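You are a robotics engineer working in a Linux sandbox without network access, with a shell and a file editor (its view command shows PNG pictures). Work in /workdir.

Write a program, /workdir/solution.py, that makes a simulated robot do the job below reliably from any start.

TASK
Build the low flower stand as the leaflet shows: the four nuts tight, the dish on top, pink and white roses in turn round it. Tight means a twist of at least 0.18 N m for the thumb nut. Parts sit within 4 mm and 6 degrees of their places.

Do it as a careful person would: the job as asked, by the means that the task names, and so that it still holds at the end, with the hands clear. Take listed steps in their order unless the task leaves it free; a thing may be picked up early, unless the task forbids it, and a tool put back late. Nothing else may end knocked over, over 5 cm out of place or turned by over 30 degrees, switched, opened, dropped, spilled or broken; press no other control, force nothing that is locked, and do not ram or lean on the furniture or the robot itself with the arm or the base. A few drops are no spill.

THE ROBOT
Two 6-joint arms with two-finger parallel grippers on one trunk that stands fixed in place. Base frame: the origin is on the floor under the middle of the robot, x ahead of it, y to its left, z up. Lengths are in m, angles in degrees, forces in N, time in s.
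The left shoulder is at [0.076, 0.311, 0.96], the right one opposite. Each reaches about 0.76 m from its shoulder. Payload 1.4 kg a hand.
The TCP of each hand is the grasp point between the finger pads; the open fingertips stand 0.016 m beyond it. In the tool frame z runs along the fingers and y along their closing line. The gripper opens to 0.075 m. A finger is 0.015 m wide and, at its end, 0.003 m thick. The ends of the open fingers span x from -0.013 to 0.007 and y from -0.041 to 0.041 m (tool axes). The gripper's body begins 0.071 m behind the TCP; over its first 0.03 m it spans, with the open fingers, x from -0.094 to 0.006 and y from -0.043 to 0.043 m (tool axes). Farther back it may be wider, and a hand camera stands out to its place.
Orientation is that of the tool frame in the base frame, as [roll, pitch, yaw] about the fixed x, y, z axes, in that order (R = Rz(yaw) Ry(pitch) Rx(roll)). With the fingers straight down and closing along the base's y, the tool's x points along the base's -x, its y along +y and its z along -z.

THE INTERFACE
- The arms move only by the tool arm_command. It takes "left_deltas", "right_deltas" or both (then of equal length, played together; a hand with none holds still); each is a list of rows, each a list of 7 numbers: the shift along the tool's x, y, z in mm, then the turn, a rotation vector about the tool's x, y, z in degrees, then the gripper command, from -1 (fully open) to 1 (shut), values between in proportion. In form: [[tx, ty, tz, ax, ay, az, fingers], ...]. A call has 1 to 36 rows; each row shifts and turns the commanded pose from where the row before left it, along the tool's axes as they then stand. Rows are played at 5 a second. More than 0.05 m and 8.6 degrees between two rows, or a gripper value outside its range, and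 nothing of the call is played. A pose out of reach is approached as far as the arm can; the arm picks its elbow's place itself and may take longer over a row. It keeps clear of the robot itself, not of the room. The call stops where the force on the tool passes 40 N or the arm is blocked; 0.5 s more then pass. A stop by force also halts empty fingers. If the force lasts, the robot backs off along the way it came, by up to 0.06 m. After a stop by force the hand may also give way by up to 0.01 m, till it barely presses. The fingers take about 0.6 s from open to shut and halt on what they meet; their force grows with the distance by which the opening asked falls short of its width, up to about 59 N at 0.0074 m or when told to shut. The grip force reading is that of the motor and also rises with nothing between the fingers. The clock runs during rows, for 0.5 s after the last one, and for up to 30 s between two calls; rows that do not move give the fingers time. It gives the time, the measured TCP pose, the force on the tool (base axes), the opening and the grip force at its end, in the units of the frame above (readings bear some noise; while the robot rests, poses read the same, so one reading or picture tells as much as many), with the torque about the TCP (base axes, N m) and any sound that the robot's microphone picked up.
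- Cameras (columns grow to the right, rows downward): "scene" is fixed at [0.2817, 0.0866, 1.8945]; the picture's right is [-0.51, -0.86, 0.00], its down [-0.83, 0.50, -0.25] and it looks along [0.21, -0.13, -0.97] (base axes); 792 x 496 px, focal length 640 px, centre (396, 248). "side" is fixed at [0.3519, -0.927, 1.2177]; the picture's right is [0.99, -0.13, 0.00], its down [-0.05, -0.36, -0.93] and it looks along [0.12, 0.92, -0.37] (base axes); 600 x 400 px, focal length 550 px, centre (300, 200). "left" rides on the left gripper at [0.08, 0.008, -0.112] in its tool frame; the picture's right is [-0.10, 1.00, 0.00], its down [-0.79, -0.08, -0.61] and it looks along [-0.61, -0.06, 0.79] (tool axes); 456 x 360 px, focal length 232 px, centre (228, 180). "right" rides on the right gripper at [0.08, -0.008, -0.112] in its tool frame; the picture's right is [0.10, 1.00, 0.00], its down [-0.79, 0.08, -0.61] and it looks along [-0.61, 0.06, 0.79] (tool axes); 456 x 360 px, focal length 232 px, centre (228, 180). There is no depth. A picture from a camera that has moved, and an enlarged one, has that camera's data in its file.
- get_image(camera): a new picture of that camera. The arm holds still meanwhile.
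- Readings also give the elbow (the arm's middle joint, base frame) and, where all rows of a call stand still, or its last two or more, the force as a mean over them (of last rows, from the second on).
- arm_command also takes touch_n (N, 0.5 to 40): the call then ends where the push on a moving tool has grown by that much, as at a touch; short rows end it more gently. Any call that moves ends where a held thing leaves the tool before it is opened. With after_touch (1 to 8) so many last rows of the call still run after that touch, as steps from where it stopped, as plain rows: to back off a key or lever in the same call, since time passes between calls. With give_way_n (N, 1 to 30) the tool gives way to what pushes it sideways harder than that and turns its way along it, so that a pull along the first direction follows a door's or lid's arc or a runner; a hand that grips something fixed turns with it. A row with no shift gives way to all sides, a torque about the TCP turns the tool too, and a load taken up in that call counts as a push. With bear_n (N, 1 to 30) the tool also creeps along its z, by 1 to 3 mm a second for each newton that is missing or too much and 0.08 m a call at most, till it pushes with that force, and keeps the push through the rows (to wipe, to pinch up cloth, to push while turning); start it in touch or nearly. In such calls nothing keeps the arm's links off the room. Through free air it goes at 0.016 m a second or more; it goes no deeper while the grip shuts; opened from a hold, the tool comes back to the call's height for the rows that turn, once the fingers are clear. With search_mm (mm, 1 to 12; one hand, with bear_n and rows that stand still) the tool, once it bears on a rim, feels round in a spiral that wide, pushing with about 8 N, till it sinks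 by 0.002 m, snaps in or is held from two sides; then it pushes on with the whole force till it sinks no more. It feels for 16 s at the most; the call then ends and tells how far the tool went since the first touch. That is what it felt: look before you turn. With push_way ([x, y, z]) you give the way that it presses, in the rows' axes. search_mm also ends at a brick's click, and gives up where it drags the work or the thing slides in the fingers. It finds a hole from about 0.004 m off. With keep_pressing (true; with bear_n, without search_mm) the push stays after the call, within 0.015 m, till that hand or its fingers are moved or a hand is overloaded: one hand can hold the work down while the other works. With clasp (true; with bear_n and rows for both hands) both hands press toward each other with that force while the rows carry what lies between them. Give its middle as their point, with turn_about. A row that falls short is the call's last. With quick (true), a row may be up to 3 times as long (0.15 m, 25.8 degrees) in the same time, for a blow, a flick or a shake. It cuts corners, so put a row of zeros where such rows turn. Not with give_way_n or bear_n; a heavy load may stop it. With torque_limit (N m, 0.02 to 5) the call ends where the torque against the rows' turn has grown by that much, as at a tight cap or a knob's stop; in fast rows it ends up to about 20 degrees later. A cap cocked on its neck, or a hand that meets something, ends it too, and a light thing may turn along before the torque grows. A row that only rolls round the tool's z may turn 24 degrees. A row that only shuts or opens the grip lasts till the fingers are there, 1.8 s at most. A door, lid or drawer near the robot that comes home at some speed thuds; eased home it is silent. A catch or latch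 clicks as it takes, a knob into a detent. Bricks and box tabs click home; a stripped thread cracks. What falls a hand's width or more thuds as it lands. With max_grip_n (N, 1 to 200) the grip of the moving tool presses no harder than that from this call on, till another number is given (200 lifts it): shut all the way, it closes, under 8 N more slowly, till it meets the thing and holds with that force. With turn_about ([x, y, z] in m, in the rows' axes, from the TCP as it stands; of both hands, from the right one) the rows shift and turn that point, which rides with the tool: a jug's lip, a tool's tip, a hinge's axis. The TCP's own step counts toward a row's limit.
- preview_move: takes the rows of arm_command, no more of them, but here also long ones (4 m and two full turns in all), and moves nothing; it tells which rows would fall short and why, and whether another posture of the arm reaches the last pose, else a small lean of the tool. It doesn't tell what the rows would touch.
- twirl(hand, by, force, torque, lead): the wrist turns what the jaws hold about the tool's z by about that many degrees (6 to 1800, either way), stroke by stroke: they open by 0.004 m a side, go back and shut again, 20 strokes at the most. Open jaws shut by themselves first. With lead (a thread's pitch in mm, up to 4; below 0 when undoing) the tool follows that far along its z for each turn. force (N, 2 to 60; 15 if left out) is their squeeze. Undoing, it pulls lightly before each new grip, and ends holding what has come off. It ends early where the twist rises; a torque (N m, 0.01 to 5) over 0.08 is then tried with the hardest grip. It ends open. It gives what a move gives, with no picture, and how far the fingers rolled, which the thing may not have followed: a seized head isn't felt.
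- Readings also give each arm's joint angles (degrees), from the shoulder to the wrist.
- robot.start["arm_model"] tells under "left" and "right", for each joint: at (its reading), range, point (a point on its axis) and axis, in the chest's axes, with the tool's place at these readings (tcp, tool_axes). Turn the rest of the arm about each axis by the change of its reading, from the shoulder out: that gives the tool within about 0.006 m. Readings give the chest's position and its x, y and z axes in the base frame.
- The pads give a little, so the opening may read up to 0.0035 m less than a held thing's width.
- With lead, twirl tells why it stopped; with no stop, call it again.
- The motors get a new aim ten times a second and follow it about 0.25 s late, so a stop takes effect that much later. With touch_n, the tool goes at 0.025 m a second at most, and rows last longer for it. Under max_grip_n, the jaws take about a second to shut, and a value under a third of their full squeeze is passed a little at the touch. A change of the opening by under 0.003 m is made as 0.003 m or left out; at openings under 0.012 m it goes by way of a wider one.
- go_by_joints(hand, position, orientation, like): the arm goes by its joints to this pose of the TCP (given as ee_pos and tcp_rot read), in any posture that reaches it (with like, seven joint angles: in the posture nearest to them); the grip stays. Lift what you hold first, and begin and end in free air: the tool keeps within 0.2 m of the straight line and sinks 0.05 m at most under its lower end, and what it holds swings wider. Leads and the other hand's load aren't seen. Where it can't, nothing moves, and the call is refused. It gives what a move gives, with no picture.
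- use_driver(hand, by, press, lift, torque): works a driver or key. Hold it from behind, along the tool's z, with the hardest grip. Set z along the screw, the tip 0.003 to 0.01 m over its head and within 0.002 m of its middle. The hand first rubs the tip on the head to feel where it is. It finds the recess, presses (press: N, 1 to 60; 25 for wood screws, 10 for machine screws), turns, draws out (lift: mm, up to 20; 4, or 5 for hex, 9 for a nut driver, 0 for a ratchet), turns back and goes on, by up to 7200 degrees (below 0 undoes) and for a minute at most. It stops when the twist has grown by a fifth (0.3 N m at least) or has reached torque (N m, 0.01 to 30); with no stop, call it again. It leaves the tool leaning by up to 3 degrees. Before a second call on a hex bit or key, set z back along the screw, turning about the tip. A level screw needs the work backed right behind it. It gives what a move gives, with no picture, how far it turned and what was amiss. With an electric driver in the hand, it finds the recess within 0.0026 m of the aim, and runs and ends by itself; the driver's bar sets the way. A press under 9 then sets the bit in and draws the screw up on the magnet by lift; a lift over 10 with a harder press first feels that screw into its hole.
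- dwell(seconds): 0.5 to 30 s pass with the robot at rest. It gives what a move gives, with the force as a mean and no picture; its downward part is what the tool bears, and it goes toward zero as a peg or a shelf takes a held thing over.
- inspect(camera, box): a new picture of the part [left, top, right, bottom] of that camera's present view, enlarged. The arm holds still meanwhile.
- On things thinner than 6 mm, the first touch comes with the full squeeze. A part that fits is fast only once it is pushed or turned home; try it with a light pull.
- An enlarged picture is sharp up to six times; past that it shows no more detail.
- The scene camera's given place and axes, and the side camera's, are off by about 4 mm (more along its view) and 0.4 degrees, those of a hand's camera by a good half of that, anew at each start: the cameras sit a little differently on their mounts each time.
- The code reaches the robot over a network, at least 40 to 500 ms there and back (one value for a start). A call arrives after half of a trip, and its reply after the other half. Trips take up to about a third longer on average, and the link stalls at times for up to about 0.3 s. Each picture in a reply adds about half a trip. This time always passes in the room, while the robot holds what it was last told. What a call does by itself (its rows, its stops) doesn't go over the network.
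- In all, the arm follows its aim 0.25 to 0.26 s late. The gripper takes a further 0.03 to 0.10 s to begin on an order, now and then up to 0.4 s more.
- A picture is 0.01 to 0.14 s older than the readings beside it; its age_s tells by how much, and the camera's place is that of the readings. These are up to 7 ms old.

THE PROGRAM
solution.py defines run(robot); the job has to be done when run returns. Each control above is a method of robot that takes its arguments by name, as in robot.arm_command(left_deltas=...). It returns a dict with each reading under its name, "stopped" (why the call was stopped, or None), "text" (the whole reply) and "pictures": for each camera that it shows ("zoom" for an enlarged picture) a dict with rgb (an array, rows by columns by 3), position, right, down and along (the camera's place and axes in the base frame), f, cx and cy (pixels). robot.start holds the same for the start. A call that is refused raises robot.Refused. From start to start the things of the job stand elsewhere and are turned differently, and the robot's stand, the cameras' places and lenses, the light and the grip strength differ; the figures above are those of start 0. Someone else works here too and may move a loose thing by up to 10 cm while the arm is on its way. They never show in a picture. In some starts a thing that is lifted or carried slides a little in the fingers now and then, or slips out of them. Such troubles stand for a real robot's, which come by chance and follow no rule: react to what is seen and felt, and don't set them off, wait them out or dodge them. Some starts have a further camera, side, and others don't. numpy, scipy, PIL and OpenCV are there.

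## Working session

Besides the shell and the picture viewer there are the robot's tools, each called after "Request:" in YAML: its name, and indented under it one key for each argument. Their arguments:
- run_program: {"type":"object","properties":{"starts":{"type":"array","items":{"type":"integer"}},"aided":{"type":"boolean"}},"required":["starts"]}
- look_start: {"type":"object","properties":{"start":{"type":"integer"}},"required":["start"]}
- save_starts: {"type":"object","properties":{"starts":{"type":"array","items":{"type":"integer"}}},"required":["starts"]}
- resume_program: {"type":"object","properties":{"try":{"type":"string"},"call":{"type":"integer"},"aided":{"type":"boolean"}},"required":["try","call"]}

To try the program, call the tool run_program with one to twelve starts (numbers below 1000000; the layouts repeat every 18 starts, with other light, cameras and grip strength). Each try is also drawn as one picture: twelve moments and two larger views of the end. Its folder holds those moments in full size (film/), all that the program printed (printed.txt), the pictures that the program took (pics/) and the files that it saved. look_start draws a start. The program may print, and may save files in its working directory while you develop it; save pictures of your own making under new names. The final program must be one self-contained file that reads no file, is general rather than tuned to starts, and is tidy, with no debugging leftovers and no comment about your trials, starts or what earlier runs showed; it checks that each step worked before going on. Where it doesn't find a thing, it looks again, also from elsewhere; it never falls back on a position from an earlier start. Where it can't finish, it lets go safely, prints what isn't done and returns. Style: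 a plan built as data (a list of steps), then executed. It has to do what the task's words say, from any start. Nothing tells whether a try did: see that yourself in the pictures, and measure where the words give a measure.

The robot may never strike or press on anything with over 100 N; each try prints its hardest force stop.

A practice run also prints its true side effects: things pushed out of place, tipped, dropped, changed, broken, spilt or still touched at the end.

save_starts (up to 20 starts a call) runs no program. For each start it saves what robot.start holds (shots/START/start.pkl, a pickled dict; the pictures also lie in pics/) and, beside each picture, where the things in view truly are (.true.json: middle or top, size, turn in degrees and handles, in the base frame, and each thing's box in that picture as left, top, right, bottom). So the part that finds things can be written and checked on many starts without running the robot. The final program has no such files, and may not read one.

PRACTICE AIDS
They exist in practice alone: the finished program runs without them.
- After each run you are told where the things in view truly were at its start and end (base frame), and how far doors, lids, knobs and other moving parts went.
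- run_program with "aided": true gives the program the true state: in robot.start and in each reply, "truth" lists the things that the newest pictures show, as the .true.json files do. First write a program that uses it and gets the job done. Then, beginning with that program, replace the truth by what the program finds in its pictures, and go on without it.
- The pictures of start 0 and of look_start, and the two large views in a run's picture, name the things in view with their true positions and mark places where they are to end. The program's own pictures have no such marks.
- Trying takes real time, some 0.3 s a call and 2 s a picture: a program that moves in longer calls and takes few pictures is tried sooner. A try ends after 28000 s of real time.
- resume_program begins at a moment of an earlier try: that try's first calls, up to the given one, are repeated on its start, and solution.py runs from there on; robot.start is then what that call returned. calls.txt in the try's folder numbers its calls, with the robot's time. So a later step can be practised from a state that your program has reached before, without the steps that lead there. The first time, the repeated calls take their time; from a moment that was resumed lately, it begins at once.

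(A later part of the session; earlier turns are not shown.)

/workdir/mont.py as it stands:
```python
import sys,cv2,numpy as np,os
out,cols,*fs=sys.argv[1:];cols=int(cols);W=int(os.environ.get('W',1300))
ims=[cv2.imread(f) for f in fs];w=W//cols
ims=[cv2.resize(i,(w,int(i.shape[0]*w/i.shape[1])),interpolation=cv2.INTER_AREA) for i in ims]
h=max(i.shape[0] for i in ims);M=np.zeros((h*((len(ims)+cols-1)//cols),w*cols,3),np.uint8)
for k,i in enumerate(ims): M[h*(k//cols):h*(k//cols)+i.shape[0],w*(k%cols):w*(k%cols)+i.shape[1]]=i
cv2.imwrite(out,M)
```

```bash
cd /workdir; sed -n 260,505p dev/room.py
```

```text
            guesses = [arm.hand.T @ pose(rot((0, swing * DEG, 0)), np.zeros(3)) @ seat for swing in range(-42, 43, 6)]
            seen, found = seek(view, part, doubt(6, 2, 6, 10), [part], self.things, view.pixels(8 * MM, part.p), guesses, 6)
            LOG('SWUNG', found, seen, twist_to(arm.hand.T @ seat, part.T) / U); SHOW('swung', [view], [part], self.things)
        helper.hand.T = helper.pose_at(helper.q)
        if found <= max(15, 0.65 * seen):
            part.seat = seat
        return part.seat is not seat

    def lock(self, arm, view):
        """Lay the things on their edges in a picture of the hand's camera by moving the hand. Returns whether they do."""
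        targets = [thing for thing in self.marks() if not any(a.hand in thing.lineage() for a in self.arms)]
        first, best = arm.hand.T, (0, 0, arm.hand.T, arm.hand_doubt())
        for covariance in (arm.hand_doubt(), 2 * arm.hand_doubt() + doubt(6, 1.2)):
            arm.hand.T, unsure = first, math.sqrt(np.trace(covariance[3:, 3:]))
            guesses = [first] + [nudged(first, twist) for twist in
                                 DICE.multivariate_normal(np.zeros(6), covariance, 80 if unsure > 1.2 * DEG else 0)]
            seen, found = seek(view, arm.hand, covariance, targets, self.things, view.f * (0.02 + 2 * unsure), guesses, 5)
            LOG('lock', arm.side, seen, found, twist_to(first, arm.hand.T) / U)
            if found > 1.2 * best[1] + 10:
                best = (seen, found, arm.hand.T, covariance)
            if found > 0.65 * seen:
                break
        seen, found, arm.hand.T, covariance = best
        if found < max(25, 0.45 * seen):
            arm.hand.T = first
            return False
        arm.doubt[12:, 12:] += covariance - arm.hand_doubt()
        # The other things are known less well than the stand, so it has the last word where it shows.
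        base, overall = self.named("base")[0], arm.hand.T
        seen, found = seek(view, arm.hand, covariance, self.outlined(base), self.things, view.pixels(5 * MM, base.p))
        LOG('  stand', seen, found, twist_to(overall, arm.hand.T) / U)
        if found < max(60, 0.6 * seen):
            arm.hand.T = overall
        return True

    def look(self, arms, points=None, free=None):
        """Fit the hands and the free things to pictures of these points. Returns the edge counts."""
        views, free = {arm: self.view(arm.camera, points) for arm in arms}, free or {}
        first = {**{arm.hand: arm.hand.seat for arm in arms}, **{thing: thing.seat for thing in free}}
        views = {arm: view for arm, view in views.items() if self.lock(arm, view)}
        if not views:
            return {}
        for thing, covariance in free.items():
            for view in views.values():
                reach = view.pixels(2 * MM + 2 * math.sqrt(covariance[0, 0]), thing.p)
                seek(view, thing, covariance, self.family(thing), self.things, reach)
        others = {thing: thing.seat for thing in self.marks() if not thing.holder and thing.name != "base" and thing not in free}
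        unsure = {**{arm.hand: arm.hand_doubt() for arm in views}, **dict.fromkeys(others, doubt(1.5, 0.4, 0.01, 0.01)), **free}
        counts = fit(views.values(), self.marks(), self.things, unsure, (4, 3, 2, 1.5, 1.2, 1), {**first, **others})
        LOG('look', [(t.name, [tally(counts, v, t) for v in views.values()], twist_to(t.T @ inv(t.seat) @ first[t], t.T) / U) for t in free])
        SHOW('look', views.values(), self.marks(), self.things)
        for thing, seat in others.items():
            thing.seat = seat
        for arm in views:
            arm.learn()
        return counts

    def viewpoints(self, arm, middle, rises, distances):
        """Hand poses within reach from which the arm's camera shows that point beside the fingers."""
        for bearing, rise, far, turn in itertools.product(range(-180, 180, 15), rises, distances, (0, -25, 25)):
            T = hand((bearing + turn) * DEG, (70 - rise) * DEG, np.zeros(3))
            eye = middle + far * (math.sin(rise * DEG) * UP - math.cos(rise * DEG) * heading(bearing * DEG))
            T = shifted(T, eye - (T @ arm.camera.seat)[:3, 3])
            if arm.chain.leeway(arm.chain.angles(T)) > 8 * DEG:
                yield T

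    def share_in_sight(self, arm, T, points):
        """The share of these points that the arm's camera would show with its hand at T."""
        view, other = copy.copy(self.lenses[arm.camera]), self.other(arm)
        view.camera, view.screens = Body("", None, T @ arm.camera.seat), [other.hand, other.links, Body("", arm.hand.shape, T)]
        return view.shows(points + 0.015 * unit(view.camera.p - points), self.things, 25).mean()

    def go_to_first(self, arm, poses, gap=0.045):
        """Take the hand to the first of these poses that is free and has a clear way."""
        for T in poses:
            q = arm.solve(T)
            if self.clearance(arm, [q], arm.opening, beyond=gap + 0.005)[0] > gap and self.route(arm, q):
                self.travel(arm, T)
                return True
        return False

    def glance(self, arm, middle, rise, far):
        """Look with a hand at the things round that point, from so far off and up. Returns the edge counts."""
        points = np.array([apply(thing.T, thing.shape.bounds[0]) for thing in self.marks() if not thing.holder]
                          + [middle + 1.3 * socket + UP * SOCKET_TOP for socket in 2 * SOCKETS])
        poses = sorted(self.viewpoints(arm, middle, [rise], [far]),
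                       key=lambda T: 0.3 * norm(arm.chain.angles(T)[4:]) - self.share_in_sight(arm, T, points))
        if self.go_to_first(arm, poses, min(0.03 + 2 * math.sqrt(np.trace(arm.hand_doubt()[:3, :3])), 0.06)):
            return tally(self.look([arm]))
        self.park(self.other(arm))
        return 0, 0

    def look_round(self, middle, stances):
        """Pictures of the things round that point from each hand, at each (rise, distance)."""
        for (rise, far), arm in itertools.product(stances, self.arms):
            self.park(self.other(arm))
            if self.glance(arm, middle, rise, far)[1]:
                yield self.view(arm.camera)

    def calibrate(self, arm):
        """Learn where the hand truly is from looks at the base, till two of them have matched well."""
        good = 0
        for rise, far in ((55, 0.42), (38, 0.38), (50, 0.36), (30, 0.42), (62, 0.36), (42, 0.46)):
            seen, found = self.glance(arm, self.named("base")[0].p, rise, far)
            good += found > max(150, 0.62 * seen)
            if good == 2:
                return
        raise Trouble(f"the {arm.side} hand's camera does not find the things")

    def find_fingers(self, arm):
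        """Find how the camera sits on the hand from the outline of the open fingers."""
        fingers = Body("fingers", arm.hand.shape, arm.hand.T)
        view = self.view(arm.camera, apply(arm.hand.T, [(0, y, z) for y in (-0.05, 0.05) for z in (-0.03, 0.02)]))
        view.screens, first = [], arm.camera.seat
        guesses = [arm.camera.T @ upright(UP * step * MM) for step in (0, -3, 3, -6, 6)]
        seen, found = seek(view, arm.camera, doubt(2.5, 0.15), [fingers], [], 0.06 * view.f, guesses, 3)
        LOG('fingers', arm.side, seen, found, twist_to(first, arm.camera.seat) / U)
        SHOW('fingers', [view], [fingers], [])
        if found < 0.5 * seen:
            arm.camera.seat = first
        return found >= 0.5 * seen

    def clearance(self, arm, qs, opening, ignore=(), load=True, beyond=0.03, slack=False):
        """For each joint pose, how far the arm and its load keep from the table, the things and the other arm."""
        local = gripper_shape(round(opening / MM)).surface
        if load and arm.held:
            surface = arm.held.shape.surface
            local = np.vstack([local, apply(arm.held.seat, np.vstack([surface, surface[surface[:, 2] < arm.slide] - arm.slide * UP]))])
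        balls = [[rows[3:] for rows in arm.balls(q)] for q in qs]
        points = np.vstack([np.vstack([apply(arm.pose_at(q), local), middles]) for q, (middles, _) in zip(qs, balls)])
        radii = np.tile(np.concatenate([np.zeros(len(local)), balls[0][1]]), len(qs))
        if slack:
            radii[np.tile(np.pad(local[:, 2] > -0.012, (0, len(balls[0][1]))), len(qs))] = -8 * MM
        gap = points[:, 2] - TABLE - radii
        other = self.other(arm)
        for body in self.things + other.bodies + [TRUNK]:
            if body not in ignore and arm.hand not in body.lineage():
                middle, radius = body.shape.bounds
                near = np.flatnonzero(norm(points - apply(body.T, middle)) < radius + radii + beyond)
                if len(near):
                    found = body.shape.clearance(apply(inv(body.T), points[near]), radii[near] + beyond) - radii[near]
                    gap[near] = np.minimum(gap[near], found - (0.01 if body in other.bodies else 0))
        return np.minimum(gap.reshape(len(qs), -1).min(1), beyond)

    def route(self, arm, goal):
        """Joint poses from the present one to the goal that keep clear of everything, or None."""
        def leg(a, b):
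            return list(np.linspace(a, b, int(np.abs(b - a).max() / (3.5 * DEG)) + 2))

        def clear_part(path):
            tips = np.array([arm.chain.tool(q)[:2, 3] for q in path])
            needed = np.min([gap - 3 * MM + 0.2 * norm(tips - tip) for gap, tip in ends], 0).clip(max=0.022)
            return path[:np.argmin(np.append(self.clearance(arm, path, arm.opening) >= needed, False))]

        def clear(path):
            return len(clear_part(path)) == len(path)

        def drawn(q, height, back):
            T = arm.pose_at(q)
            step = UP * height - T[:3, 2] * back
            way = [arm.solve(shifted(T, s * step)) for s in np.linspace(0, 1, int(norm(step) / 0.02) + 2)]
            return clear_part([q] + list(itertools.takewhile(lambda step: arm.chain.leeway(step) > 3 * DEG, way[1:])))

        def shortened(path):
            for end in range(len(path) - 1, 3, -3):
                if clear(leg(path[0], path[end])):
                    return leg(path[0], path[end])[:-1] + shortened(path[end:])
            return path[:3] + shortened(path[3:]) if path[3:] else path

        def low_ways():
            """Ways on which a load stays near the table till it has to rise."""
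            for share, rise, over in itertools.product((0.85, 0.7, 0.55, 0.4), (0.01, 0.04), (0.01, 0.04)):
                T, up = arm.pose_at(arm.q + share * (goal - arm.q)), drawn(arm.q, rise, 0)
                shaft = [arm.solve(shifted(T, UP * (z - T[2, 3]))) for z in np.linspace(low + rise, high + over, 10)]
                if min(arm.chain.leeway(q) for q in shaft) > 3 * DEG:
                    yield up + leg(up[-1], shaft[0]) + shaft + leg(shaft[-1], goal)

        ends = [(self.clearance(arm, [q], arm.opening)[0], arm.chain.tool(q)[:2, 3]) for q in (arm.q, goal)]
        if ends[1][0] < 0:
            return None
        low, high, trees = min(arm.hand.p[2], arm.pose_at(goal)[2, 3]), arm.pose_at(goal)[2, 3], ([], [])
        for path in filter(clear, low_ways()) if arm.held and high > low + 0.1 else ():
            LOG('route low', arm.side, np.array([arm.chain.tool(q)[:3, 3] for q in path[::len(path) // 6]]).round(2).tolist())
            return path
        for rise, back in itertools.product((0, 0.04, 0.08, 0.12, 0.17, 0.23, 0.3), (0, 0.04)):
            for tree, q in zip(trees, (arm.q, goal)):
                tree.append(drawn(q, max(low + rise - arm.pose_at(q)[2, 3], 0.02 * (rise > 0)), back))
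            up, down = trees[0][-1], trees[1][-1]
            if clear(leg(up[-1], down[-1])):
                LOG('route', arm.side, rise, back, np.array([e[0] for e in ends]) / MM)
                return up + leg(up[-1], down[-1]) + down[::-1]
        for attempt in range(600):
            aim = arm.q + DICE.random() * (goal - arm.q) + DICE.normal([0, -0.25, 0, 0, 0, 0], [0.3, 0.4, 0.4, 0.4, 0.3, 0.2])
            if arm.chain.leeway(aim) > 4 * DEG:
                for tree in trees[::(-1) ** attempt]:
                    branch = min(tree, key=lambda branch: norm((branch[-1] - aim) * [3, 3, 2, 1, 1, 0.5]))
                    tree.append(branch + clear_part(leg(branch[-1], aim)))
                    aim = tree[-1][-1]
                if np.allclose(trees[0][-1][-1], trees[1][-1][-1]):
                    LOG('route by search', arm.side, attempt)
                    return shortened(trees[0][-1] + trees[1][-1][::-1])
        return None

    def travel(self, arm, T):
        """Take the hand to T by a clear way, for which the other arm makes room if need be."""
        if arm.chain.leeway(arm.solve(T)) < 0:
            raise Trouble(f"the {arm.side} arm does not reach there")
        other = self.other(arm)
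        for _ in range(4):
            arm.get_in_step(anyway=True)
            path = self.route(arm, arm.solve(T))
            if path is None and not other.held and not self.parked(other):
                self.park(other)
            elif path is None:
                break
            elif not arm.follow(path) and norm(arm.hand.p - T[:3, 3]) < 0.02:
                return
        raise Trouble(f"the {arm.side} arm finds no clear way")

    def parked(self, arm):
        return norm(twist_to(arm.hand.T, arm.rest)) < 0.1

    def park(self, arm):
        """Take an empty hand out of the way and out of the scene camera's view of the table."""
        if not (arm.held or self.parked(arm)):
            self.travel(arm, arm.rest)

    def park_both(self):
        for arm in self.arms:
            self.park(arm)

    def watch(self, arm, points):
        """Set the other arm where its camera shows the points from across the line of the arm's own."""
        helper, middle = self.other(arm), np.mean(points, axis=0)
        own = unit(middle - arm.camera.p)
        points = np.vstack([points, arm.held.p + np.outer(np.linspace(-0.01, 0.02, 12), UP)])

        def merit(T):
            sight = middle - apply(T, helper.camera.seat[:3, 3])
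            return 2 * self.share_in_sight(helper, T, points) + 1 - abs(own @ unit(sight)) - 1.2 * norm(sight)

        now = merit(helper.hand.T) if self.clearance(helper, [helper.q], helper.opening)[0] > 0.02 else -9
        options = sorted(((merit(T), T) for T in self.viewpoints(helper, middle, (12, 22, 32), (0.24, 0.32, 0.42))),
                         key=lambda option: -option[0])
        LOG('watch', round(now, 2), round(options[0][0], 2))
        self.go_to_first(helper, [T for value, T in options if value > now + 0.2])
```

```bash
cd /workdir; cat dev/arm.py dev/dbg.py dev/e10.py dev/e13.py
```

```text
# ---------------------------------------------------------------- an arm

STIFFNESS = np.array([75.0, 75.0, 75.0, 10.0, 10.0, 10.0])
FRICTION = np.array([0.25, 0.8, 0.6, 0.65, 0.35, 0.45]) * DEG
SHIVER = FRICTION * [1, 1, -1, 1, -1, 1]
LINK_WEIGHTS = [14.0, 10.0, 4.5, 4.0, 6.0]
WIDE = 75 * MM
WANDER = doubt(1.0, 0.15)


class Trouble(Exception):
    """A step did not work."""


class Arm:
    """Moves one arm, and learns from pictures how far its hand lies from where the motors put it."""

    def __init__(self, robot, side):
        self.robot, self.side, self.sign = robot, side, 1 if side == "left" else -1
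        self.chain = Chain(robot.start["arm_model"][side], np.array(robot.start["chest position"]))
        # joint offsets, sag of three joints for each N m, shift of the shoulder, wander of the hand
        self.errors = np.zeros(18)
        self.doubt = block_diag(np.diag(np.array([0.7, 1, 1, 2.5, 2, 2.5, 0.08, 0.15, 0.4]) * DEG) ** 2,
                                np.eye(3) * (7 * MM) ** 2, WANDER)
        self.hand = Body(side + " hand", None, np.eye(4), margin=1 * MM)
        self.links = Body(side + " arm", None, np.eye(4), margin=8 * MM)
        self.bodies = [self.hand, self.links]
        self.held, self.load, self.slide, self.empty = None, 0.0, 0.0, 0.0
        self.trim, self.q, self.fingers, self.reply = np.zeros(6), None, -1.0, None
        self.note(robot.start)
        mount = inv(self.reading) @ camera_pose(robot.start["pictures"][side])
        self.camera = Body(side, None, self.hand.T @ mount, self.hand)
        self.rest = hand(self.sign * 50 * DEG, 70 * DEG, (0.27, self.sign * 0.54, 1.1))
        self.aim, self.in_step, self.rows = self.q, False, []
        self.draw_links()

    def note(self, reply):
        """Take in the readings of a reply."""
        self.reading = pose(Rotation.from_euler("xyz", reply[self.side + "_tcp_rot"], degrees=True).as_matrix(),
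                            reply[self.side + "_ee_pos"])
        q = self.chain.angles(self.reading)
        keep = np.ones(18)
        keep[12:] = 0.97 * math.exp(-norm(q - self.q) / 0.3) if self.q is not None else 0
        self.errors *= keep
        self.doubt *= np.outer(keep, keep)
        self.doubt[12:, 12:] += (1 - keep[-1] ** 2) * WANDER
        self.q, self.opening = q, reply[self.side + "_opening"]
        self.wrench = np.concatenate([reply[self.side + "_contact_force"], reply[self.side + "_ft_torque"]])
        self.hand.shape, self.hand.T = gripper_shape(round(self.opening / MM)), self.pose_at(q)

    def balls(self, q):
        """Middles and radii of balls that cover the links and the camera, in the base frame."""
        (_, shoulder, elbow, pitch, wrist, _, tcp), axes, R = self.chain.frames(q + self.errors[:6])
        eye, strut = self.camera.seat[:3, 3] - 12 * MM * self.camera.seat[:3, 2], np.array([-0.02, 0, -0.121])
        rows = [(shoulder + s * (elbow - shoulder), 0.05) for s in (0.2, 0.4, 0.6, 0.8, 1)]
        rows += [(elbow + s * (pitch - elbow), 0.05) for s in (0.2, 0.4, 0.6, 0.8, 1)]
        rows += [(wrist, 0.04), (wrist + 0.06 * axes[4], 0.045), (wrist + 0.045 * R[:, 2], 0.04), (tcp + R @ eye, 0.016)]
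        rows += [(tcp + R @ (strut + s * (eye - strut)), 0.008) for s in np.linspace(0, 0.85, 7)]
        return np.array([p for p, _ in rows]) + self.errors[9:12], np.array([r for _, r in rows])

    def draw_links(self):
        self.links.shape = Shape()
        for middle, radius in zip(*self.balls(self.q)):
            self.links.shape.ball(middle, radius)

    def burden(self, q):
        """The torques that gravity puts on the shoulder, elbow and wrist."""
        points, axes, _ = self.chain.frames(q)
        middles = np.vstack([(points[1:4] + points[2:5]) / 2, points[4], (points[5] + points[6]) / 2, points[6]])
        weights = np.array(LINK_WEIGHTS + [self.load])
        return np.array([weights[j - 1:] @ (middles[j - 1:] - points[j]) @ np.cross(axes[j], UP) for j in (1, 2, 3)])

    def pose_at(self, q):
        """Where the hand truly is when the motors read q."""
        q = q + self.errors[:6] + np.pad(self.errors[6:9] * self.burden(q), (1, 2))
        return nudged(shifted(self.chain.tool(q), self.errors[9:12]), self.errors[12:])

    def solve(self, T):
        """The readings at which the hand truly is at T."""
        q = self.chain.angles(nudged(shifted(T, -self.errors[9:12]), -self.errors[12:])) - self.errors[:6]
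        return q - np.pad(self.errors[6:9] * self.burden(q), (1, 2))

    def sway(self):
        """How the hand's pose changes with the errors."""
        J = self.chain.jacobian(self.q + self.errors[:6])
        return np.hstack([J, J[:, 1:4] * self.burden(self.q), np.eye(6)[:, :3], np.eye(6)])

    def hand_doubt(self):
        return self.sway() @ self.doubt @ self.sway().T

    def learn(self):
        """Take over the pose and the doubt that a fit has given the hand."""
        before = self.hand_doubt()
        gain = self.doubt @ self.sway().T @ np.linalg.inv(before)
        self.errors += gain @ twist_to(self.pose_at(self.q), self.hand.T)
        self.doubt -= gain @ (before - self.hand.doubt) @ gain.T
        self.doubt[12:, 12:] += doubt(0.3, 0.06)
        self.hand.T = self.pose_at(self.q)
        self.draw_links()

    def offset(self, q, force=(0, 0, 0)):
        """How far past q the motors must aim to bear the load and to push with that force."""
        return self.trim + self.chain.jacobian(q)[:3].T @ (self.load * UP + force) / STIFFNESS

    def bear(self, steps, point, dither=1.0, **options):
        """Go through (hand pose, force) steps, pushing at a point of the tool frame and shivering against the friction."""
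        aims = []
        for i, (T, force) in enumerate(steps):
            q = self.solve(T)
            J = self.chain.jacobian(q, apply(self.chain.tool(q), point))
            aims.append(q + self.offset(q) + 1.1 * J[:3].T @ force / STIFFNESS + (-1) ** i * dither * SHIVER)
        return self.play(aims, **options)

    def play(self, aims, later=False, **options):
        """Send the motors through these aims, now or with the next ones. Returns why they were stopped, if they were."""
        here = self.chain.tool(self.aim)
        for aim in np.clip(aims, *(self.chain.limits + [1 * DEG, -1 * DEG]).T):
            steps = twist_to(here, self.chain.tool(aim))
            n = int(max(norm(steps[:3]) / 0.046, norm(steps[3:]) / (8.1 * DEG)) / (3 if options.get("quick") else 1)) + 1
            for k in range(1, n + 1):
                there = self.chain.tool(self.aim + (aim - self.aim) * k / n)
                step, here = inv(here) @ there, there
                self.rows.append([*(step[:3, 3] / MM).round(6).tolist(), *(rotvec(step[:3, :3]) / DEG).round(6).tolist(), self.fingers])
            self.aim = aim
        while self.rows and not later:
            rows, self.rows = self.rows[:36], self.rows[36:]
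            self.reply = self.robot.arm_command(**{self.side + "_deltas": rows}, **options)
            self.note(self.reply)
            self.draw_links()
            stop = self.reply["stopped"] or next((key for key in self.reply if "out of reach" in key), None)
            if stop:
                self.aim, self.in_step, self.rows = self.q, False, []
            if self.held and (self.opening < self.empty or "left the tool" in str(stop)):
                part, self.rows = self.held, []
                self.release(None)
                part.lost = True
                raise Trouble(f"the {part.name} has slipped out of the fingers")
            if stop:
                return stop
        return None

    def get_in_step(self, anyway=False):
        """Rows are relative, so the motors' aim is set anew to a known one after a stop, and now and then."""
        if anyway or not self.in_step:
            aim = self.q + self.offset(self.q)
            T = self.chain.tool(aim)
            with contextlib.suppress(self.robot.Refused):
                self.note(self.robot.go_by_joints(hand=self.side, position=T[:3, 3].tolist(), orientation=Rotation.from_matrix(
                    T[:3, :3]).as_euler("xyz", degrees=True).tolist()))
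                self.aim, self.in_step = aim, True

    def follow(self, path, pace=0.03, force=(0, 0, 0), **options):
        """Go along joint poses, easing in and out, at up to pace m a row and ahead of the friction."""
        path = np.array(path)
        tools = [self.chain.tool(q) for q in path]
        steps = np.array([twist_to(a, b) for a, b in zip(tools, tools[1:])])
        lengths = np.cumsum(np.concatenate([[0], np.hypot(norm(steps[:, :3]), 0.25 * norm(steps[:, 3:])) + 1e-9]))
        n = int(1.25 * lengths[-1] / pace) + 2
        s = np.linspace(0, 1, n + 1)
        s = (s - 0.09 * np.sin(2 * math.pi * s)) * lengths[-1]
        qs = np.column_stack([np.interp(s, lengths, path[:, j]) for j in range(6)])
        ahead = FRICTION * np.tanh(np.diff(qs, axis=0) * min(n, 6) / (0.25 * DEG))
        return self.play([q + self.offset(q, force) + lead for q, lead in zip(qs[1:], ahead)], **options)

    def line(self, start, end):
        steps = twist_to(start, end)
        n = int(norm(steps[:3]) / 0.01 + norm(steps[3:]) / 0.05) + 2
        return [self.solve(nudged(start, s * steps)) for s in np.linspace(0, 1, n)]

    def glide(self, T, pace=0.008, **options):
        return self.follow(self.line(self.hand.T, T), pace, **options)

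    def shiver(self, q, force=(0, 0, 0), size=1.6, rows=10):
        """Come to rest at q by a dying shiver, which leaves no joint stuck far from its aim."""
        aim = q + self.offset(q, force)
        return self.play([aim + (-1) ** i * a * SHIVER for i, a in enumerate(np.linspace(size, 0.3, rows))] + [aim])

    def settle(self, T, within=1.0 * MM, tries=4, centre=np.eye(4)):
        """Bring the hand to T in free air."""
        q = self.solve(T)
        for attempt in range(tries):
            miss = twist_to(self.hand.T @ centre, T @ centre)
            LOG('   settle', miss / U)
            if math.hypot(norm(miss[:2]), 0.3 * miss[2]) < within and norm(miss[3:]) < 0.7 * DEG:
                break
            if attempt and norm(miss[:3]) > 5 * MM:
                self.trim = np.zeros(6)
                self.get_in_step(anyway=True)
            self.shiver(q)
            self.learn_trim(q)

    def learn_trim(self, q):
        self.trim = np.clip(self.trim + 0.5 * (q - self.q), -2 * FRICTION, 2 * FRICTION)

    def open_to(self, opening, later=False):
        self.get_in_step()
        self.fingers = float(np.clip(1 - 2 * opening / WIDE, -1, 1))
        self.play([self.aim], later)

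    def shut(self, force):
        self.fingers = 1.0
        self.play([self.q + self.offset(self.q)] * 3, max_grip_n=force)

    def carry(self, part, grip):
        """Take on a gripped part. The fingers are asked to close no farther than its squeeze needs."""
        part.ride(self.hand)
        asked = self.opening - max(3.5, grip.squeeze / 8) * MM if self.opening > 20 * MM else 0
        self.fingers, self.empty = 1 - 2 * asked / WIDE, max(self.opening - 4 * MM, asked + 0.7 * MM)
        self.held, self.load, self.slide = part, grip.weight, grip.slide * MM

    def release(self, holder):
        self.held.ride(holder)
        self.held, self.load = None, 0.0
def overlay(view, targets, bodies, scale=1, flip=False):
    im = cv2.resize(view.rgb.astype(np.uint8), None, fx=scale, fy=scale, interpolation=cv2.INTER_CUBIC)[:, :, ::-1].copy()
    for b in targets:
        P, W = view.outline(b, bodies)
        if not len(P): continue
        px, n, _, _ = view.trace(b, P, W)
        off, sure = view.find_edges(px, n, 1.0)
        for u, o, s in zip(px, off, sure):
            c = (255, 0, 0) if abs(o) < 1 and s > .2 else (255, 0, 255)
            cv2.circle(im, tuple(int(v) for v in ((u + .5) * scale - .5) * 16), 16, c, -1, cv2.LINE_AA, 4)
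    return im[::-1, ::-1] if flip else im
def montage(ims, cols, name):
    h = max(i.shape[0] for i in ims); w = max(i.shape[1] for i in ims)
    W = np.zeros((h * ((len(ims) + cols - 1) // cols), w * cols, 3), np.uint8)
    for k, i in enumerate(ims): W[h * (k // cols):h * (k // cols) + i.shape[0], w * (k % cols):w * (k % cols) + i.shape[1]] = i
    cv2.imwrite(name, W)
import pickle, time
np.set_printoptions(precision=2, suppress=True, linewidth=220)
U = np.array([MM] * 3 + [DEG] * 3)
_log = []; _n = [0]; CALLS = [0]; CLOCK = [0]
def WALL(): LOG('wall', time.strftime('%H:%M:%S'), time.process_time())
def LOG(*a):
    if not _log: _log.append(open('log.txt', 'w'))
    print('[%d %.0f]' % (CALLS[0], CLOCK[0]), *a, file=_log[0], flush=True)
def SHOW(name, views, targets, bodies=None):
    _n[0] += 1
    if not SHOWING[0]: return
    ims = [overlay(v, targets, targets if bodies is None else bodies, 2 if v.size[0] < 500 else 1, v.size[0] < 500) for v in views]
    montage(ims, min(len(ims), 2 if len(ims) < 5 else 3), 'd%03d_%s.jpg' % (_n[0], name))
class Counted:
    def __init__(s, r): s._r = r; s.start = r.start; s.Refused = r.Refused
    def __getattr__(s, k):
        if k.startswith('_'): raise AttributeError(k)
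        def f(**kw):
            CALLS[0] += 1
            r = getattr(s._r, k)(**kw)
            if k in ('inspect', 'get_image'): TAPE.append({n: dict(p, rgb=cv2.imencode('.png', np.asarray(p['rgb']))[1]) for n, p in r['pictures'].items()})
            CLOCK[0] = r.get('clock', CLOCK[0])
            extra = {a: b for a, b in r.items() if not a.startswith(('left_', 'right_', 'chest', 'clock', 'text', 'pictures', 'stopped', 'truth')) and 'allow a turn' not in a and 'times; it' not in a and a != 'taken' and a != 'stops so far'}
            if r.get('stops so far', 0) != STOPS[0] and 'clock' in r: STOPS[0] = r.get('stops so far', 0); LOG('  text', k, r['text'][:300])
            if r.get('stopped') or extra: LOG('  !!', k, r.get('stopped'), extra)
            return r
        return f
KEEP = []; STOPS = [0]; SHOWING = [1]
def keep(name, view, room):
    KEEP.append(dict(name=name, rgb=view.rgb.astype(np.uint8), f=view.f, cx=view.centre[0] + .5, cy=view.centre[1] + .5, cam=view.camera.T, things=[(t.name, t.T) for t in room.things], hands=[(a.hand.T, a.opening) for a in room.arms]))
    pickle.dump(KEEP, open('keep.pkl', 'wb'))
    cv2.imwrite('k%03d_%s.png' % (len(KEEP), name), view.rgb.astype(np.uint8)[::-1, ::-1, ::-1] if view.size[0] < 500 else view.rgb.astype(np.uint8)[:, :, ::-1])
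import io
OWN = ('Builder', 'Work', 'Room', 'Arm', 'Body', 'View', 'Chain', 'Shape', 'Counted')
class _P(pickle.Pickler):
    def persistent_id(s, o):
        if type(o).__name__ in ('Counted', 'Fake'): return 'ROBOT'
        if type(o).__name__ == 'Shape':
            for n, sh in SHAPES.items():
                if sh is o: return 'shape:' + n
        return o.__name__ if isinstance(o, type) and o.__name__ in OWN else None
    def reducer_override(s, o):
        if type(o).__name__ in OWN:
            d = {k: v for k, v in o.__dict__.items() if k not in ('views', 'reply', 'surface')}
            if d.get('earlier') is not None: d['earlier'] = d['earlier'].astype(np.uint8)
            if type(o).__name__ == 'View': d.update(rgb=None, smooth=None, maps=None)
            return (object.__new__, (type(o),), d)
        return NotImplemented
def dumps(o):
    f = io.BytesIO(); _P(f).dump(o); return f.getvalue()
def loads(b, robot):
    class Un(pickle.Unpickler):
        def persistent_load(s, n): return robot if n == 'ROBOT' else SHAPES[n[6:]] if n.startswith('shape:') else globals()[n]
    return Un(io.BytesIO(b)).load()
def checkpoint(w, note=''):
    open('ck%d.pkl' % CALLS[0], 'wb').write(dumps(w)); LOG('CHECKPOINT', note)
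def restore(robot, run, call):
    import glob
    CALLS[0] = call
    return loads(open(glob.glob('/workdir/runs/%s*/ck%d.pkl' % (run, call))[0], 'rb').read(), robot)
TAPE = []
def taped(f):
    def g(*a, **k):
        e = a[0].earlier; a[0].earlier = None; state = dumps((a, k)); a[0].earlier = e; TAPE.clear()
        try: return f(*a, **k)
        finally: pickle.dump((f.__name__, state, list(TAPE)), open('lk%d.pkl' % CALLS[0], 'wb'))
    return g
Room.look = taped(Room.look); Room.slide_of = taped(Room.slide_of); Room.find_swung = taped(Room.find_swung)
class Stop(Exception): pass
def go(w,steps,finish=True):
    for name,*step in steps:
        checkpoint(w,name);t=CLOCK[0]
        if w.do(*step): LOG('DONE',name,round(CLOCK[0]-t))
        else:
            LOG('FAILED',name);print('FAILED',name);checkpoint(w,'failed');break
    for t in w.room.things: t.lost=False
    if finish: w.do(Builder.clear_away)
    checkpoint(w,'end');WALL()
def run(robot):
    robot=Counted(robot);WALL()
    go(Builder(Room(robot)),PLAN)
def run(robot):
    robot=Counted(robot);WALL()
    r0=restore(robot,'030_start43',26).room;L=r0.lenses[r0.scene]
    r0.map_table(View(dict(rgb=cv2.imread('/workdir/runs/030_start43/pics/009_scene.png')[:,:,::-1],f=L.f,cx=L.centre[0]+.5,cy=L.centre[1]+.5),r0.scene,[]))
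    w=restore(robot,'030_start43',941);room=w.room
    room.earlier=room.earlier[0].astype(np.float32);room.tabletop=r0.tabletop
    LOG([np.sqrt(np.trace(a.hand_doubt()[:3,:3])) for a in room.arms+r0.arms])
    go(w,PLAN[-5:-3],False)
```

```bash
cd /workdir; grep -n "CHECKPOINT\|TROUBLE\|DONE\|FAILED" runs/033_start59/log.txt | head -40; ls runs/033_start59 | head -80
```

```text
2:[0 0] CHECKPOINT finding the things
40:[28 57] DONE finding the things 57
41:[28 57] CHECKPOINT post 1
180:[125 259] DONE post 1 202
181:[125 259] CHECKPOINT post 2
291:[201 406] TROUBLE the post does not come to rest over its place 
299:[221 435] TROUBLE the left arm finds no clear way 
306:[240 455] TROUBLE the left arm finds no clear way 
312:[253 471] TROUBLE the post has slipped out of the fingers 
373:[297 483] TROUBLE no arm can bring a post to its place 
376:[305 522] TROUBLE no arm can bring a post to its place 
379:[313 529] TROUBLE no arm can bring a post to its place 
382:[321 536] TROUBLE no arm can bring a post to its place 
383:[321 536] FAILED post 2
384:[321 536] CHECKPOINT failed
386:[329 547] CHECKPOINT end
calls.txt
ck0.pkl
ck125.pkl
ck28.pkl
ck321.pkl
ck329.pkl
d001_fingers.jpg
d002_fingers.jpg
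d003_survey.jpg
d004_look.jpg
d005_look.jpg
d006_look.jpg
d007_look.jpg
d008_look.jpg
d009_look.jpg
d010_identify.jpg
d011_identify.jpg
d012_look.jpg
d013_look.jpg
d014_slid.jpg
d015_slid.jpg
d016_look.jpg
d017_look.jpg
d018_look.jpg
d019_slid.jpg
d020_look.jpg
d021_look.jpg
d022_look.jpg
d023_look.jpg
d024_look.jpg
d025_look.jpg
d026_look.jpg
d027_look.jpg
d028_identify.jpg
d029_identify.jpg
d030_identify.jpg
d031_identify.jpg
d032_identify.jpg
d033_look.jpg
d034_look.jpg
d035_slid.jpg
d036_slid.jpg
d037_look.jpg
d038_look.jpg
d039_look.jpg
d040_look.jpg
d041_look.jpg
d042_look.jpg
d043_identify.jpg
d044_identify.jpg
d045_identify.jpg
d046_identify.jpg
d047_identify.jpg
d048_identify.jpg
d049_identify.jpg
d050_identify.jpg
d051_identify.jpg
d052_identify.jpg
d053_identify.jpg
d054_identify.jpg
d055_identify.jpg
d056_identify.jpg
d057_identify.jpg
d058_identify.jpg
d059_identify.jpg
d060_identify.jpg
d061_identify.jpg
d062_identify.jpg
film
film.png
lk101.pkl
lk105.pkl
lk108.pkl
lk110.pkl
lk113.pkl
lk116.pkl
lk121.pkl
lk125.pkl
lk151.pkl
lk153.pkl
```

```bash
cd /workdir; sed -n 41,315p runs/033_start59/log.txt | grep -v "   settle\|  stand\|^\[[0-9 ]*\] lock" | cut -c1-230
```

```text
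[28 57] CHECKPOINT post 1
[29 59] route right 0 0 [30. 30.]
[33 67]   closer nut 24 46 [ 5.53 -3.93  0.    0.    0.    0.  ]
[35 67] fetch post left -0.7 [0.53 0.18 0.75] 76
[35 67] relay grasp right 0.37 76
[37 72] route right 0 0.04 [30.   29.49]
[40 84] look [('post rack', [(48, 33)], array([-0.66, -0.31, -0.  , -0.  , -0.  ,  0.33])), ('post', [(139, 106)], array([ 0.03,  2.26,  0.  , -0.07,  0.08,  0.78]))]
[42 88] look [('post rack', [(49, 29)], array([ 3.21, -0.17, -0.  ,  0.  , -0.  ,  0.55])), ('post', [(113, 113)], array([ 0.38,  1.92, -0.  ,  0.03,  0.4 ,  1.01]))]
[43 91] settle miss [ 0.99  0.92  1.02  0.47 -0.27 -0.02] [0. 0. 0. 0. 0. 0.]
[44 92] shut 0.0115 50.3 [ 1.39 -0.33 -0.36  0.38 -0.15  0.01]
[45 97] lifted 0.0112 51.0
[45 97] RELAY post [ 0.48 -0.59  0.75] 90
[46 98] route right 0.04 0 [12.1  17.34]
[50 113] sunk [ 0.12  3.5   1.69  0.68 -0.15  0.1 ]
[54 120] route right 0 0 [28.46 30.  ]
[58 128]   closer nut 24 46 [ 0.35 -0.27  0.    0.    0.   -0.  ]
[61 128]   peak (473, 0) 19.0
[62 128]   identify (473, 0) 0.0 [(0.22, 90), (0.22, 91), (0.16, 92), (0.16, 90), (0.16, 90)]
[62 128]   peak (424, 56) 16.9
[63 128]   identify (424, 56) 0.0 [(0.91, 89), (0.84, 94), (0.84, 0), (0.08, 90)]
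[63 128] SEARCH post scene [0.   0.22 0.91] (array([ 0.48, -0.58,  0.75]), 89)
[63 128] fetch post right 1.08 [ 0.48 -0.58  0.75] 61
[65 136] route right 0 0 [30.   19.96]
[67 144] look [('post', [(127, 115)], array([ 1.4 ,  0.98, -1.51, -2.32,  0.09,  0.33]))]
[69 147] look [('post', [(112, 107)], array([-0.84, -0.02, -0.26, -0.86,  0.6 , -0.27]))]
[70 149] settle miss [-0.63  0.28  0.27 -0.32  0.06 -0.24] [0. 0. 0. 0. 0. 0.]
[71 151] shut 0.0112 51.0 [-1.4   0.67 -0.26 -0.1   0.38 -0.24]
[72 156] lifted 0.0112 51.1
[73 157] route right 0 0.04 [30.   15.99]
[74 165] watch -0.61 2.13
[74 165] route left 0 0 [30. 30.]
[75 166] route left 0 0 [30. 30.]
[77 174] slide 11.5 11.5 0.65
[79 177] slide 10.5 10.5 0.57
[79 177] SLID 0.0105
[80 180] watch 1.8 2.01
[81 180] slide 2.0 2.0 0.69
[83 180] look [('post', [(76, 67)], array([ 4.53,  2.89,  0.23,  0.38, -0.77,  0.37]))]
[86 186] look [('post', [(78, 75)], array([-0.04, -1.01,  1.45,  0.34, -0.05,  0.06]))]
[86 186] hover [ 0.8   0.28 -0.97 -0.46 -0.31 -0.09] [0. 0. 0. 0. 0. 0.]
[87 193] entered [-1.91  0.08 -9.99  0.06  0.29  0.45]
[88 197] sunk [-2.75  1.12 -1.17  0.01  0.61  0.18]
[91 199] look [('post', [(51, 47), (64, 63)], array([ 0.68, -1.89,  0.02, -0.81, -0.17, -0.26]))]
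[91 199] sits post [-0.02 -0.21  2.92 -0.61 -0.04  0.03]
[93 204] slide 7.0 7.0 0.63
[95 206] slide 1.5 1.5 0.56
[95 206] SLID 0.0015
[97 206] look [('post', [(82, 75)], array([ 1.  ,  1.39, -0.28, -0.07, -0.4 , -0.01]))]
[99 210] slide 2.5 2.5 0.43
[101 210] look [('post', [(79, 71)], array([-1.44,  0.51, -1.65, -0.11,  0.28,  0.05]))]
[105 219] look [('post', [(81, 76)], array([-0.88, -0.04,  0.5 , -0.11, -0.15,  0.19]))]
[105 219] hover [ 0.83  0.29  1.1   0.2  -0.08 -0.34] [ 0.04 -0.11  0.12 -0.11 -0.11  0.04]
[106 227] entered [ -4.85  -0.43 -11.49   0.25   1.05   0.31]
[108 229] slide 1.5 1.5 0.77
[110 229] look [('post', [(72, 61)], array([ 3.55,  2.34,  0.82,  0.99, -1.7 ,  0.26]))]
[113 235] look [('post', [(84, 78), (78, 72)], array([ 1.17, -4.22, -0.33, -0.61, -0.34, -0.39]))]
[113 235] hover [-2.07  4.76 -1.47  0.57  0.25  0.31] [ 0.04 -0.11  0.12 -0.11 -0.11  0.04]
[116 240] look [('post', [(83, 73), (81, 77)], array([-0.3 , -0.1 ,  0.02, -0.07,  0.01,  0.05]))]
[116 240] hover [ 0.51 -0.32  1.13 -0.12 -0.03  0.23] [ 0.08 -0.14  0.14 -0.14 -0.01 -0.1 ]
[117 248] entered [-1.71 -1.43 -7.69 -0.16  0.03  0.19]
[118 252] sunk [-1.88 -1.44 -1.89 -0.33  0.07  0.33]
[121 254] look [('post', [(51, 50), (64, 64)], array([ 1.25, -0.39,  0.01, -0.23, -0.46, -0.17]))]
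[121 254] sits post [ 0.14 -0.35 -0.25 -0.26 -0.58 -0.01]
[125 259] look [('post', [(77, 75), (86, 85)], array([ 0.2 , -0.34,  0.  , -0.15, -0.07, -0.17]))]
[125 259] left post 160 163
[125 259] sits post [ 0.2  -0.34  0.   -0.15 -0.07 -0.17]
[125 259] DONE post 1 202
[125 259] CHECKPOINT post 2
[126 262] route left 0 0 [30. 30.]
[128 271] route right 0 0 [30. 30.]
[132 278]   closer nut 23 46 [ 0.03 -0.08 -0.    0.    0.   -0.  ]
[135 278]   peak (409, 329) 68.3
[136 278]   identify (409, 329) 0.0 [(0.45, 0), (0.44, 93), (0.4, 89), (0.4, 89), (0.38, 90)]
[136 278]   peak (373, 311) 35.7
[137 278]   identify (373, 311) 0.0 []
[137 278]   peak (347, 329) 30.3
[138 278]   identify (347, 329) 0.04 [(0.39, 86), (0.38, 83), (0.36, 93), (0.26, 84), (0.24, 96)]
[138 278]   peak (449, 327) 26.2
[139 278]   identify (449, 327) 0.0 [(0.29, 90)]
[139 278]   peak (317, 378) 24.4
[140 278]   identify (317, 378) 0.003 [(0.38, 80), (0.25, 100), (0.23, 80)]
[140 278]   peak (368, 332) 24.0
[141 278]   identify (368, 332) 0.04 [(0.48, 88), (0.46, 97), (0.33, 91), (0.27, 84)]
[141 278] SEARCH nut scene [0.   0.45 0.   0.39 0.29 0.38 0.48] (array([0.51, 0.2 , 0.79]), 88)
[141 278]   peak (420, 86) 11.0
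[142 278]   identify (420, 86) 0.0 []
[142 278]   peak (421, 78) 9.6
[143 278]   identify (421, 78) 0.0 []
[143 278]   peak (422, 70) 9.3
[144 278]   identify (422, 70) 0.0 []
[144 278]   peak (424, 59) 8.7
[145 278]   identify (424, 59) 0.0 []
[145 278]   peak (425, 51) 8.3
[146 278]   identify (425, 51) 0.0 []
[146 278]   peak (427, 38) 7.7
[147 278]   identify (427, 38) 0.0 []
[147 278] SEARCH nut scene [0. 0. 0. 0. 0. 0. 0.] None
[147 278] fetch post left 1.11 [0.59 0.18 0.75] 61
[149 294] route left 0 0.04 [30.   24.48]
[151 301] look [('post rack', [(105, 97)], array([-1.66,  0.96, -0.  , -0.  ,  0.  , -0.55])), ('post', [(129, 126)], array([-0.18, -0.06, -0.  ,  0.09, -0.06,  0.28]))]
[153 305] look [('post rack', [(103, 102)], array([-4.49,  0.1 , -0.  ,  0.  ,  0.  , -0.18])), ('post', [(104, 78)], array([-0.34,  0.4 , -0.  , -0.17, -0.28,  1.18]))]
[154 307] settle miss [ 0.41  1.09  0.22  0.09 -0.15  0.37] [0. 0. 0. 0. 0. 0.]
[155 308] shut 0.0112 50.6 [ 0.08  1.9   0.75  0.17 -0.04  0.23]
[156 314] lifted 0.0112 50.8
[157 315] route left 0 0.04 [17.   15.96]
[158 318] watch -0.58 2.35
[158 318] route right 0 0 [30. 30.]
[159 320] route right 0 0 [30. 30.]
[161 327] slide 67.5 inf 0.32
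[162 332] watch 2.14 2.35
[163 332] slide 30.5 inf 0.23
[165 332] look [('post', [(60, 44)], array([-0.64,  0.71, -0.34,  0.05,  0.61, -0.88]))]
[173 350] look [('post', [(57, 17)], array([ 3.16, -0.99, -0.03,  0.41,  1.54,  0.19]))]
[173 350] hover [-15.6   -4.31 -26.06  -4.09   2.11   0.57] [ 0.19  0.66  0.48  0.68 -0.7  -0.9 ]
[180 364] look [('post', [(58, 22)], array([ 1.35, -0.72, -1.65,  0.28,  0.7 ,  0.05]))]
[180 364] hover [-17.64  -4.11 -25.85  -3.61   3.89   0.48] [ 0.13  0.44  0.51  1.3  -0.7  -0.9 ]
[187 378] look [('post', [(61, 22)], array([ 0.14, -0.18, -0.57,  0.16, -0.19, -0.12]))]
[187 378] hover [-17.7   -8.44 -25.8   -3.65   4.65   0.04] [ 0.    0.33  0.62  1.3  -0.7  -0.9 ]
[194 392] look [('post', [(58, 23)], array([-0.31,  0.11,  0.26,  0.02, -0.19,  0.02]))]
[194 392] hover [-17.37 -11.2  -25.42  -3.98   4.52  -0.41] [-0.01  0.28  0.67  1.23 -0.7  -0.9 ]
[201 406] look [('post', [(58, 23)], array([ 0.37, -0.1 ,  0.03,  0.11, -0.05, -0.08]))]
[201 406] hover [-17.33 -11.99 -25.55  -4.17   4.54  -0.52] [ 0.02  0.37  0.45  1.3  -0.7  -0.9 ]
[201 406] TROUBLE the post does not come to rest over its place 
[204 412] route right 0 0 [30. 30.]
[207 420]   closer base 160 439 [ 6.46  2.42  0.   -0.    0.    0.08]
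[213 420] FIND AGAIN base [ 3.02  5.88 -0.    0.   -0.    3.27] 362 417
[214 426] route left 0.04 0 [ 9.01 15.95]
[216 429] route left 0 0 [-0.3  15.95]
[218 431] route left 0 0 [-0.38 15.95]
[220 434] route left 0 0 [-0.08 15.95]
[221 435] TROUBLE the left arm finds no clear way 
[226 440]   closer base 71 403 [-2.68  1.72 -0.    0.    0.   -0.33]
[232 440] FIND AGAIN base [-15.53  11.61   0.     0.    -0.     9.75] 328 402
[233 446] route left 0 0 [-2.24 15.95]
[235 449] route left 0 0 [-3.25 15.95]
[237 451] route left 0 0 [-3.17 15.95]
[239 454] route left 0 0 [-3.1  15.95]
[240 455] TROUBLE the left arm finds no clear way 
[245 460]   closer base 111 396 [-2.75  5.65 -0.    0.   -0.   -0.22]
[251 460] FIND AGAIN base [-12.58   7.61   0.     0.    -0.     7.55] 309 365
[251 460] RELAY post [0.55 0.6  0.75] 88
[252 466] route left 0.08 0.04 [-2.91 22.97]
[253 471]   !! arm_command stopped in row 21 (left hand): the held thing left the tool; the commanded pose is now the measured one {}
[253 471] TROUBLE the post has slipped out of the fingers 
[256 476] route left 0 0 [21.43 30.  ]
[260 483]   closer base 9 622 [-3.38  4.66 -0.    0.    0.   -0.13]
[261 483]   closer plate 17 383 [ 3.58 -3.38  0.   -0.   -0.   -0.34]
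```

View /workdir/runs/033_start59/film.png

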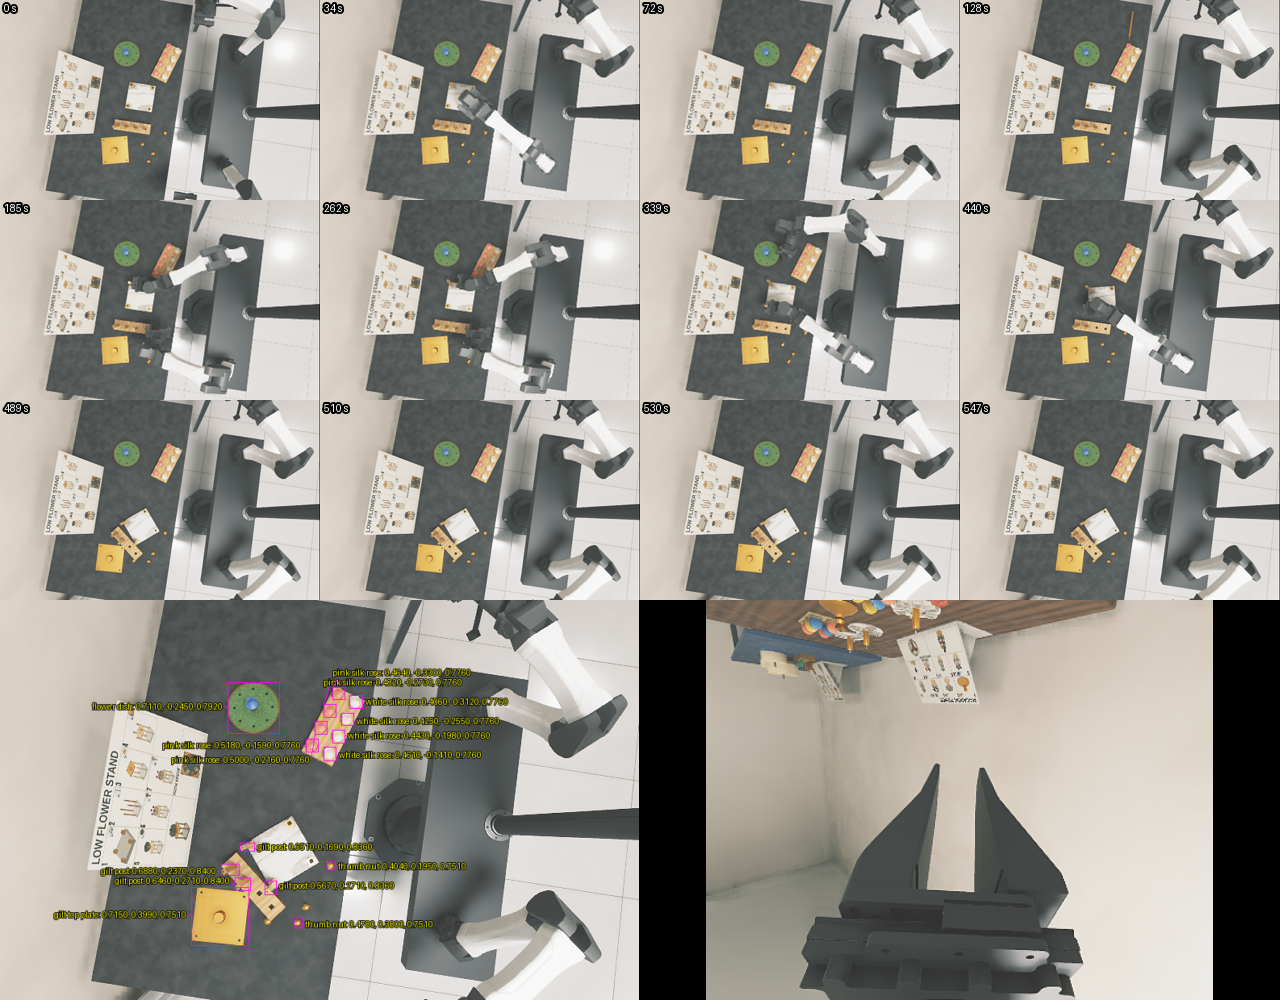

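```bash
cd /workdir; d=runs/033_start59; W=1700 python mont.py /tmp/m.jpg 3 $d/d035_slid.jpg $d/d036_slid.jpg $d/d037_look.jpg $d/d038_look.jpg $d/d014_slid.jpg $d/d015_slid.jpg; sed -n '/^\[157 315/,/^\[173 350\] hover/p' $d/log.txt | cut -c1-200
```

```text
[157 315] route left 0 0.04 [17.   15.96]
[158 318] watch -0.58 2.35
[158 318] route right 0 0 [30. 30.]
[159 320] route right 0 0 [30. 30.]
[161 327] lock right 608 394 [ 0.56  1.3   1.53  0.25 -0.04  0.04]
[161 327] lock right 607 385 [ 0.84  1.54  1.13  0.33 -0.05  0.1 ]
[161 327]   stand 281 268 [-1.02 -0.37  0.31 -0.04  0.11 -0.34]
[161 327] slide 67.5 inf 0.32
[162 332] watch 2.14 2.35
[163 332] lock right 639 434 [ 1.06  1.89  0.5   0.44 -0.08  0.19]
[163 332]   stand 337 320 [-1.31 -0.57  0.83 -0.12  0.05 -0.39]
[163 332] slide 30.5 inf 0.23
[165 332] lock left 0 0 [0. 0. 0. 0. 0. 0.]
[165 332] lock left 0 0 [0. 0. 0. 0. 0. 0.]
[165 332] lock right 567 285 [0.53 1.25 1.7  0.26 0.01 0.09]
[165 332] lock right 581 354 [-0.36  1.81  1.47  0.29  0.03 -0.31]
[165 332]   stand 259 236 [-0.1  -0.04  0.76 -0.13  0.05 -0.03]
[165 332] look [('post', [(60, 44)], array([-0.64,  0.71, -0.34,  0.05,  0.61, -0.88]))]
[166 339]    settle [-12.22  -4.35 -25.74  -3.06   3.61   0.28]
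[167 342]    settle [-12.26  -4.56 -26.17  -3.23   3.77   0.3 ]
[169 346]    settle [-12.24  -5.26 -26.29  -3.75   3.64   0.51]
[173 350] lock left 0 0 [0. 0. 0. 0. 0. 0.]
[173 350] lock left 0 0 [0. 0. 0. 0. 0. 0.]
[173 350] lock right 599 380 [ 0.27  0.44  0.14  0.04 -0.09  0.11]
[173 350] lock right 599 382 [ 0.48  0.77 -0.    0.04 -0.11  0.15]
[173 350]   stand 261 238 [-0.02  0.04  0.02 -0.01 -0.01 -0.01]
[173 350] look [('post', [(57, 17)], array([ 3.16, -0.99, -0.03,  0.41,  1.54,  0.19]))]
[173 350] hover [-15.6   -4.31 -26.06  -4.09   2.11   0.57] [ 0.19  0.66  0.48  0.68 -0.7  -0.9 ]
```

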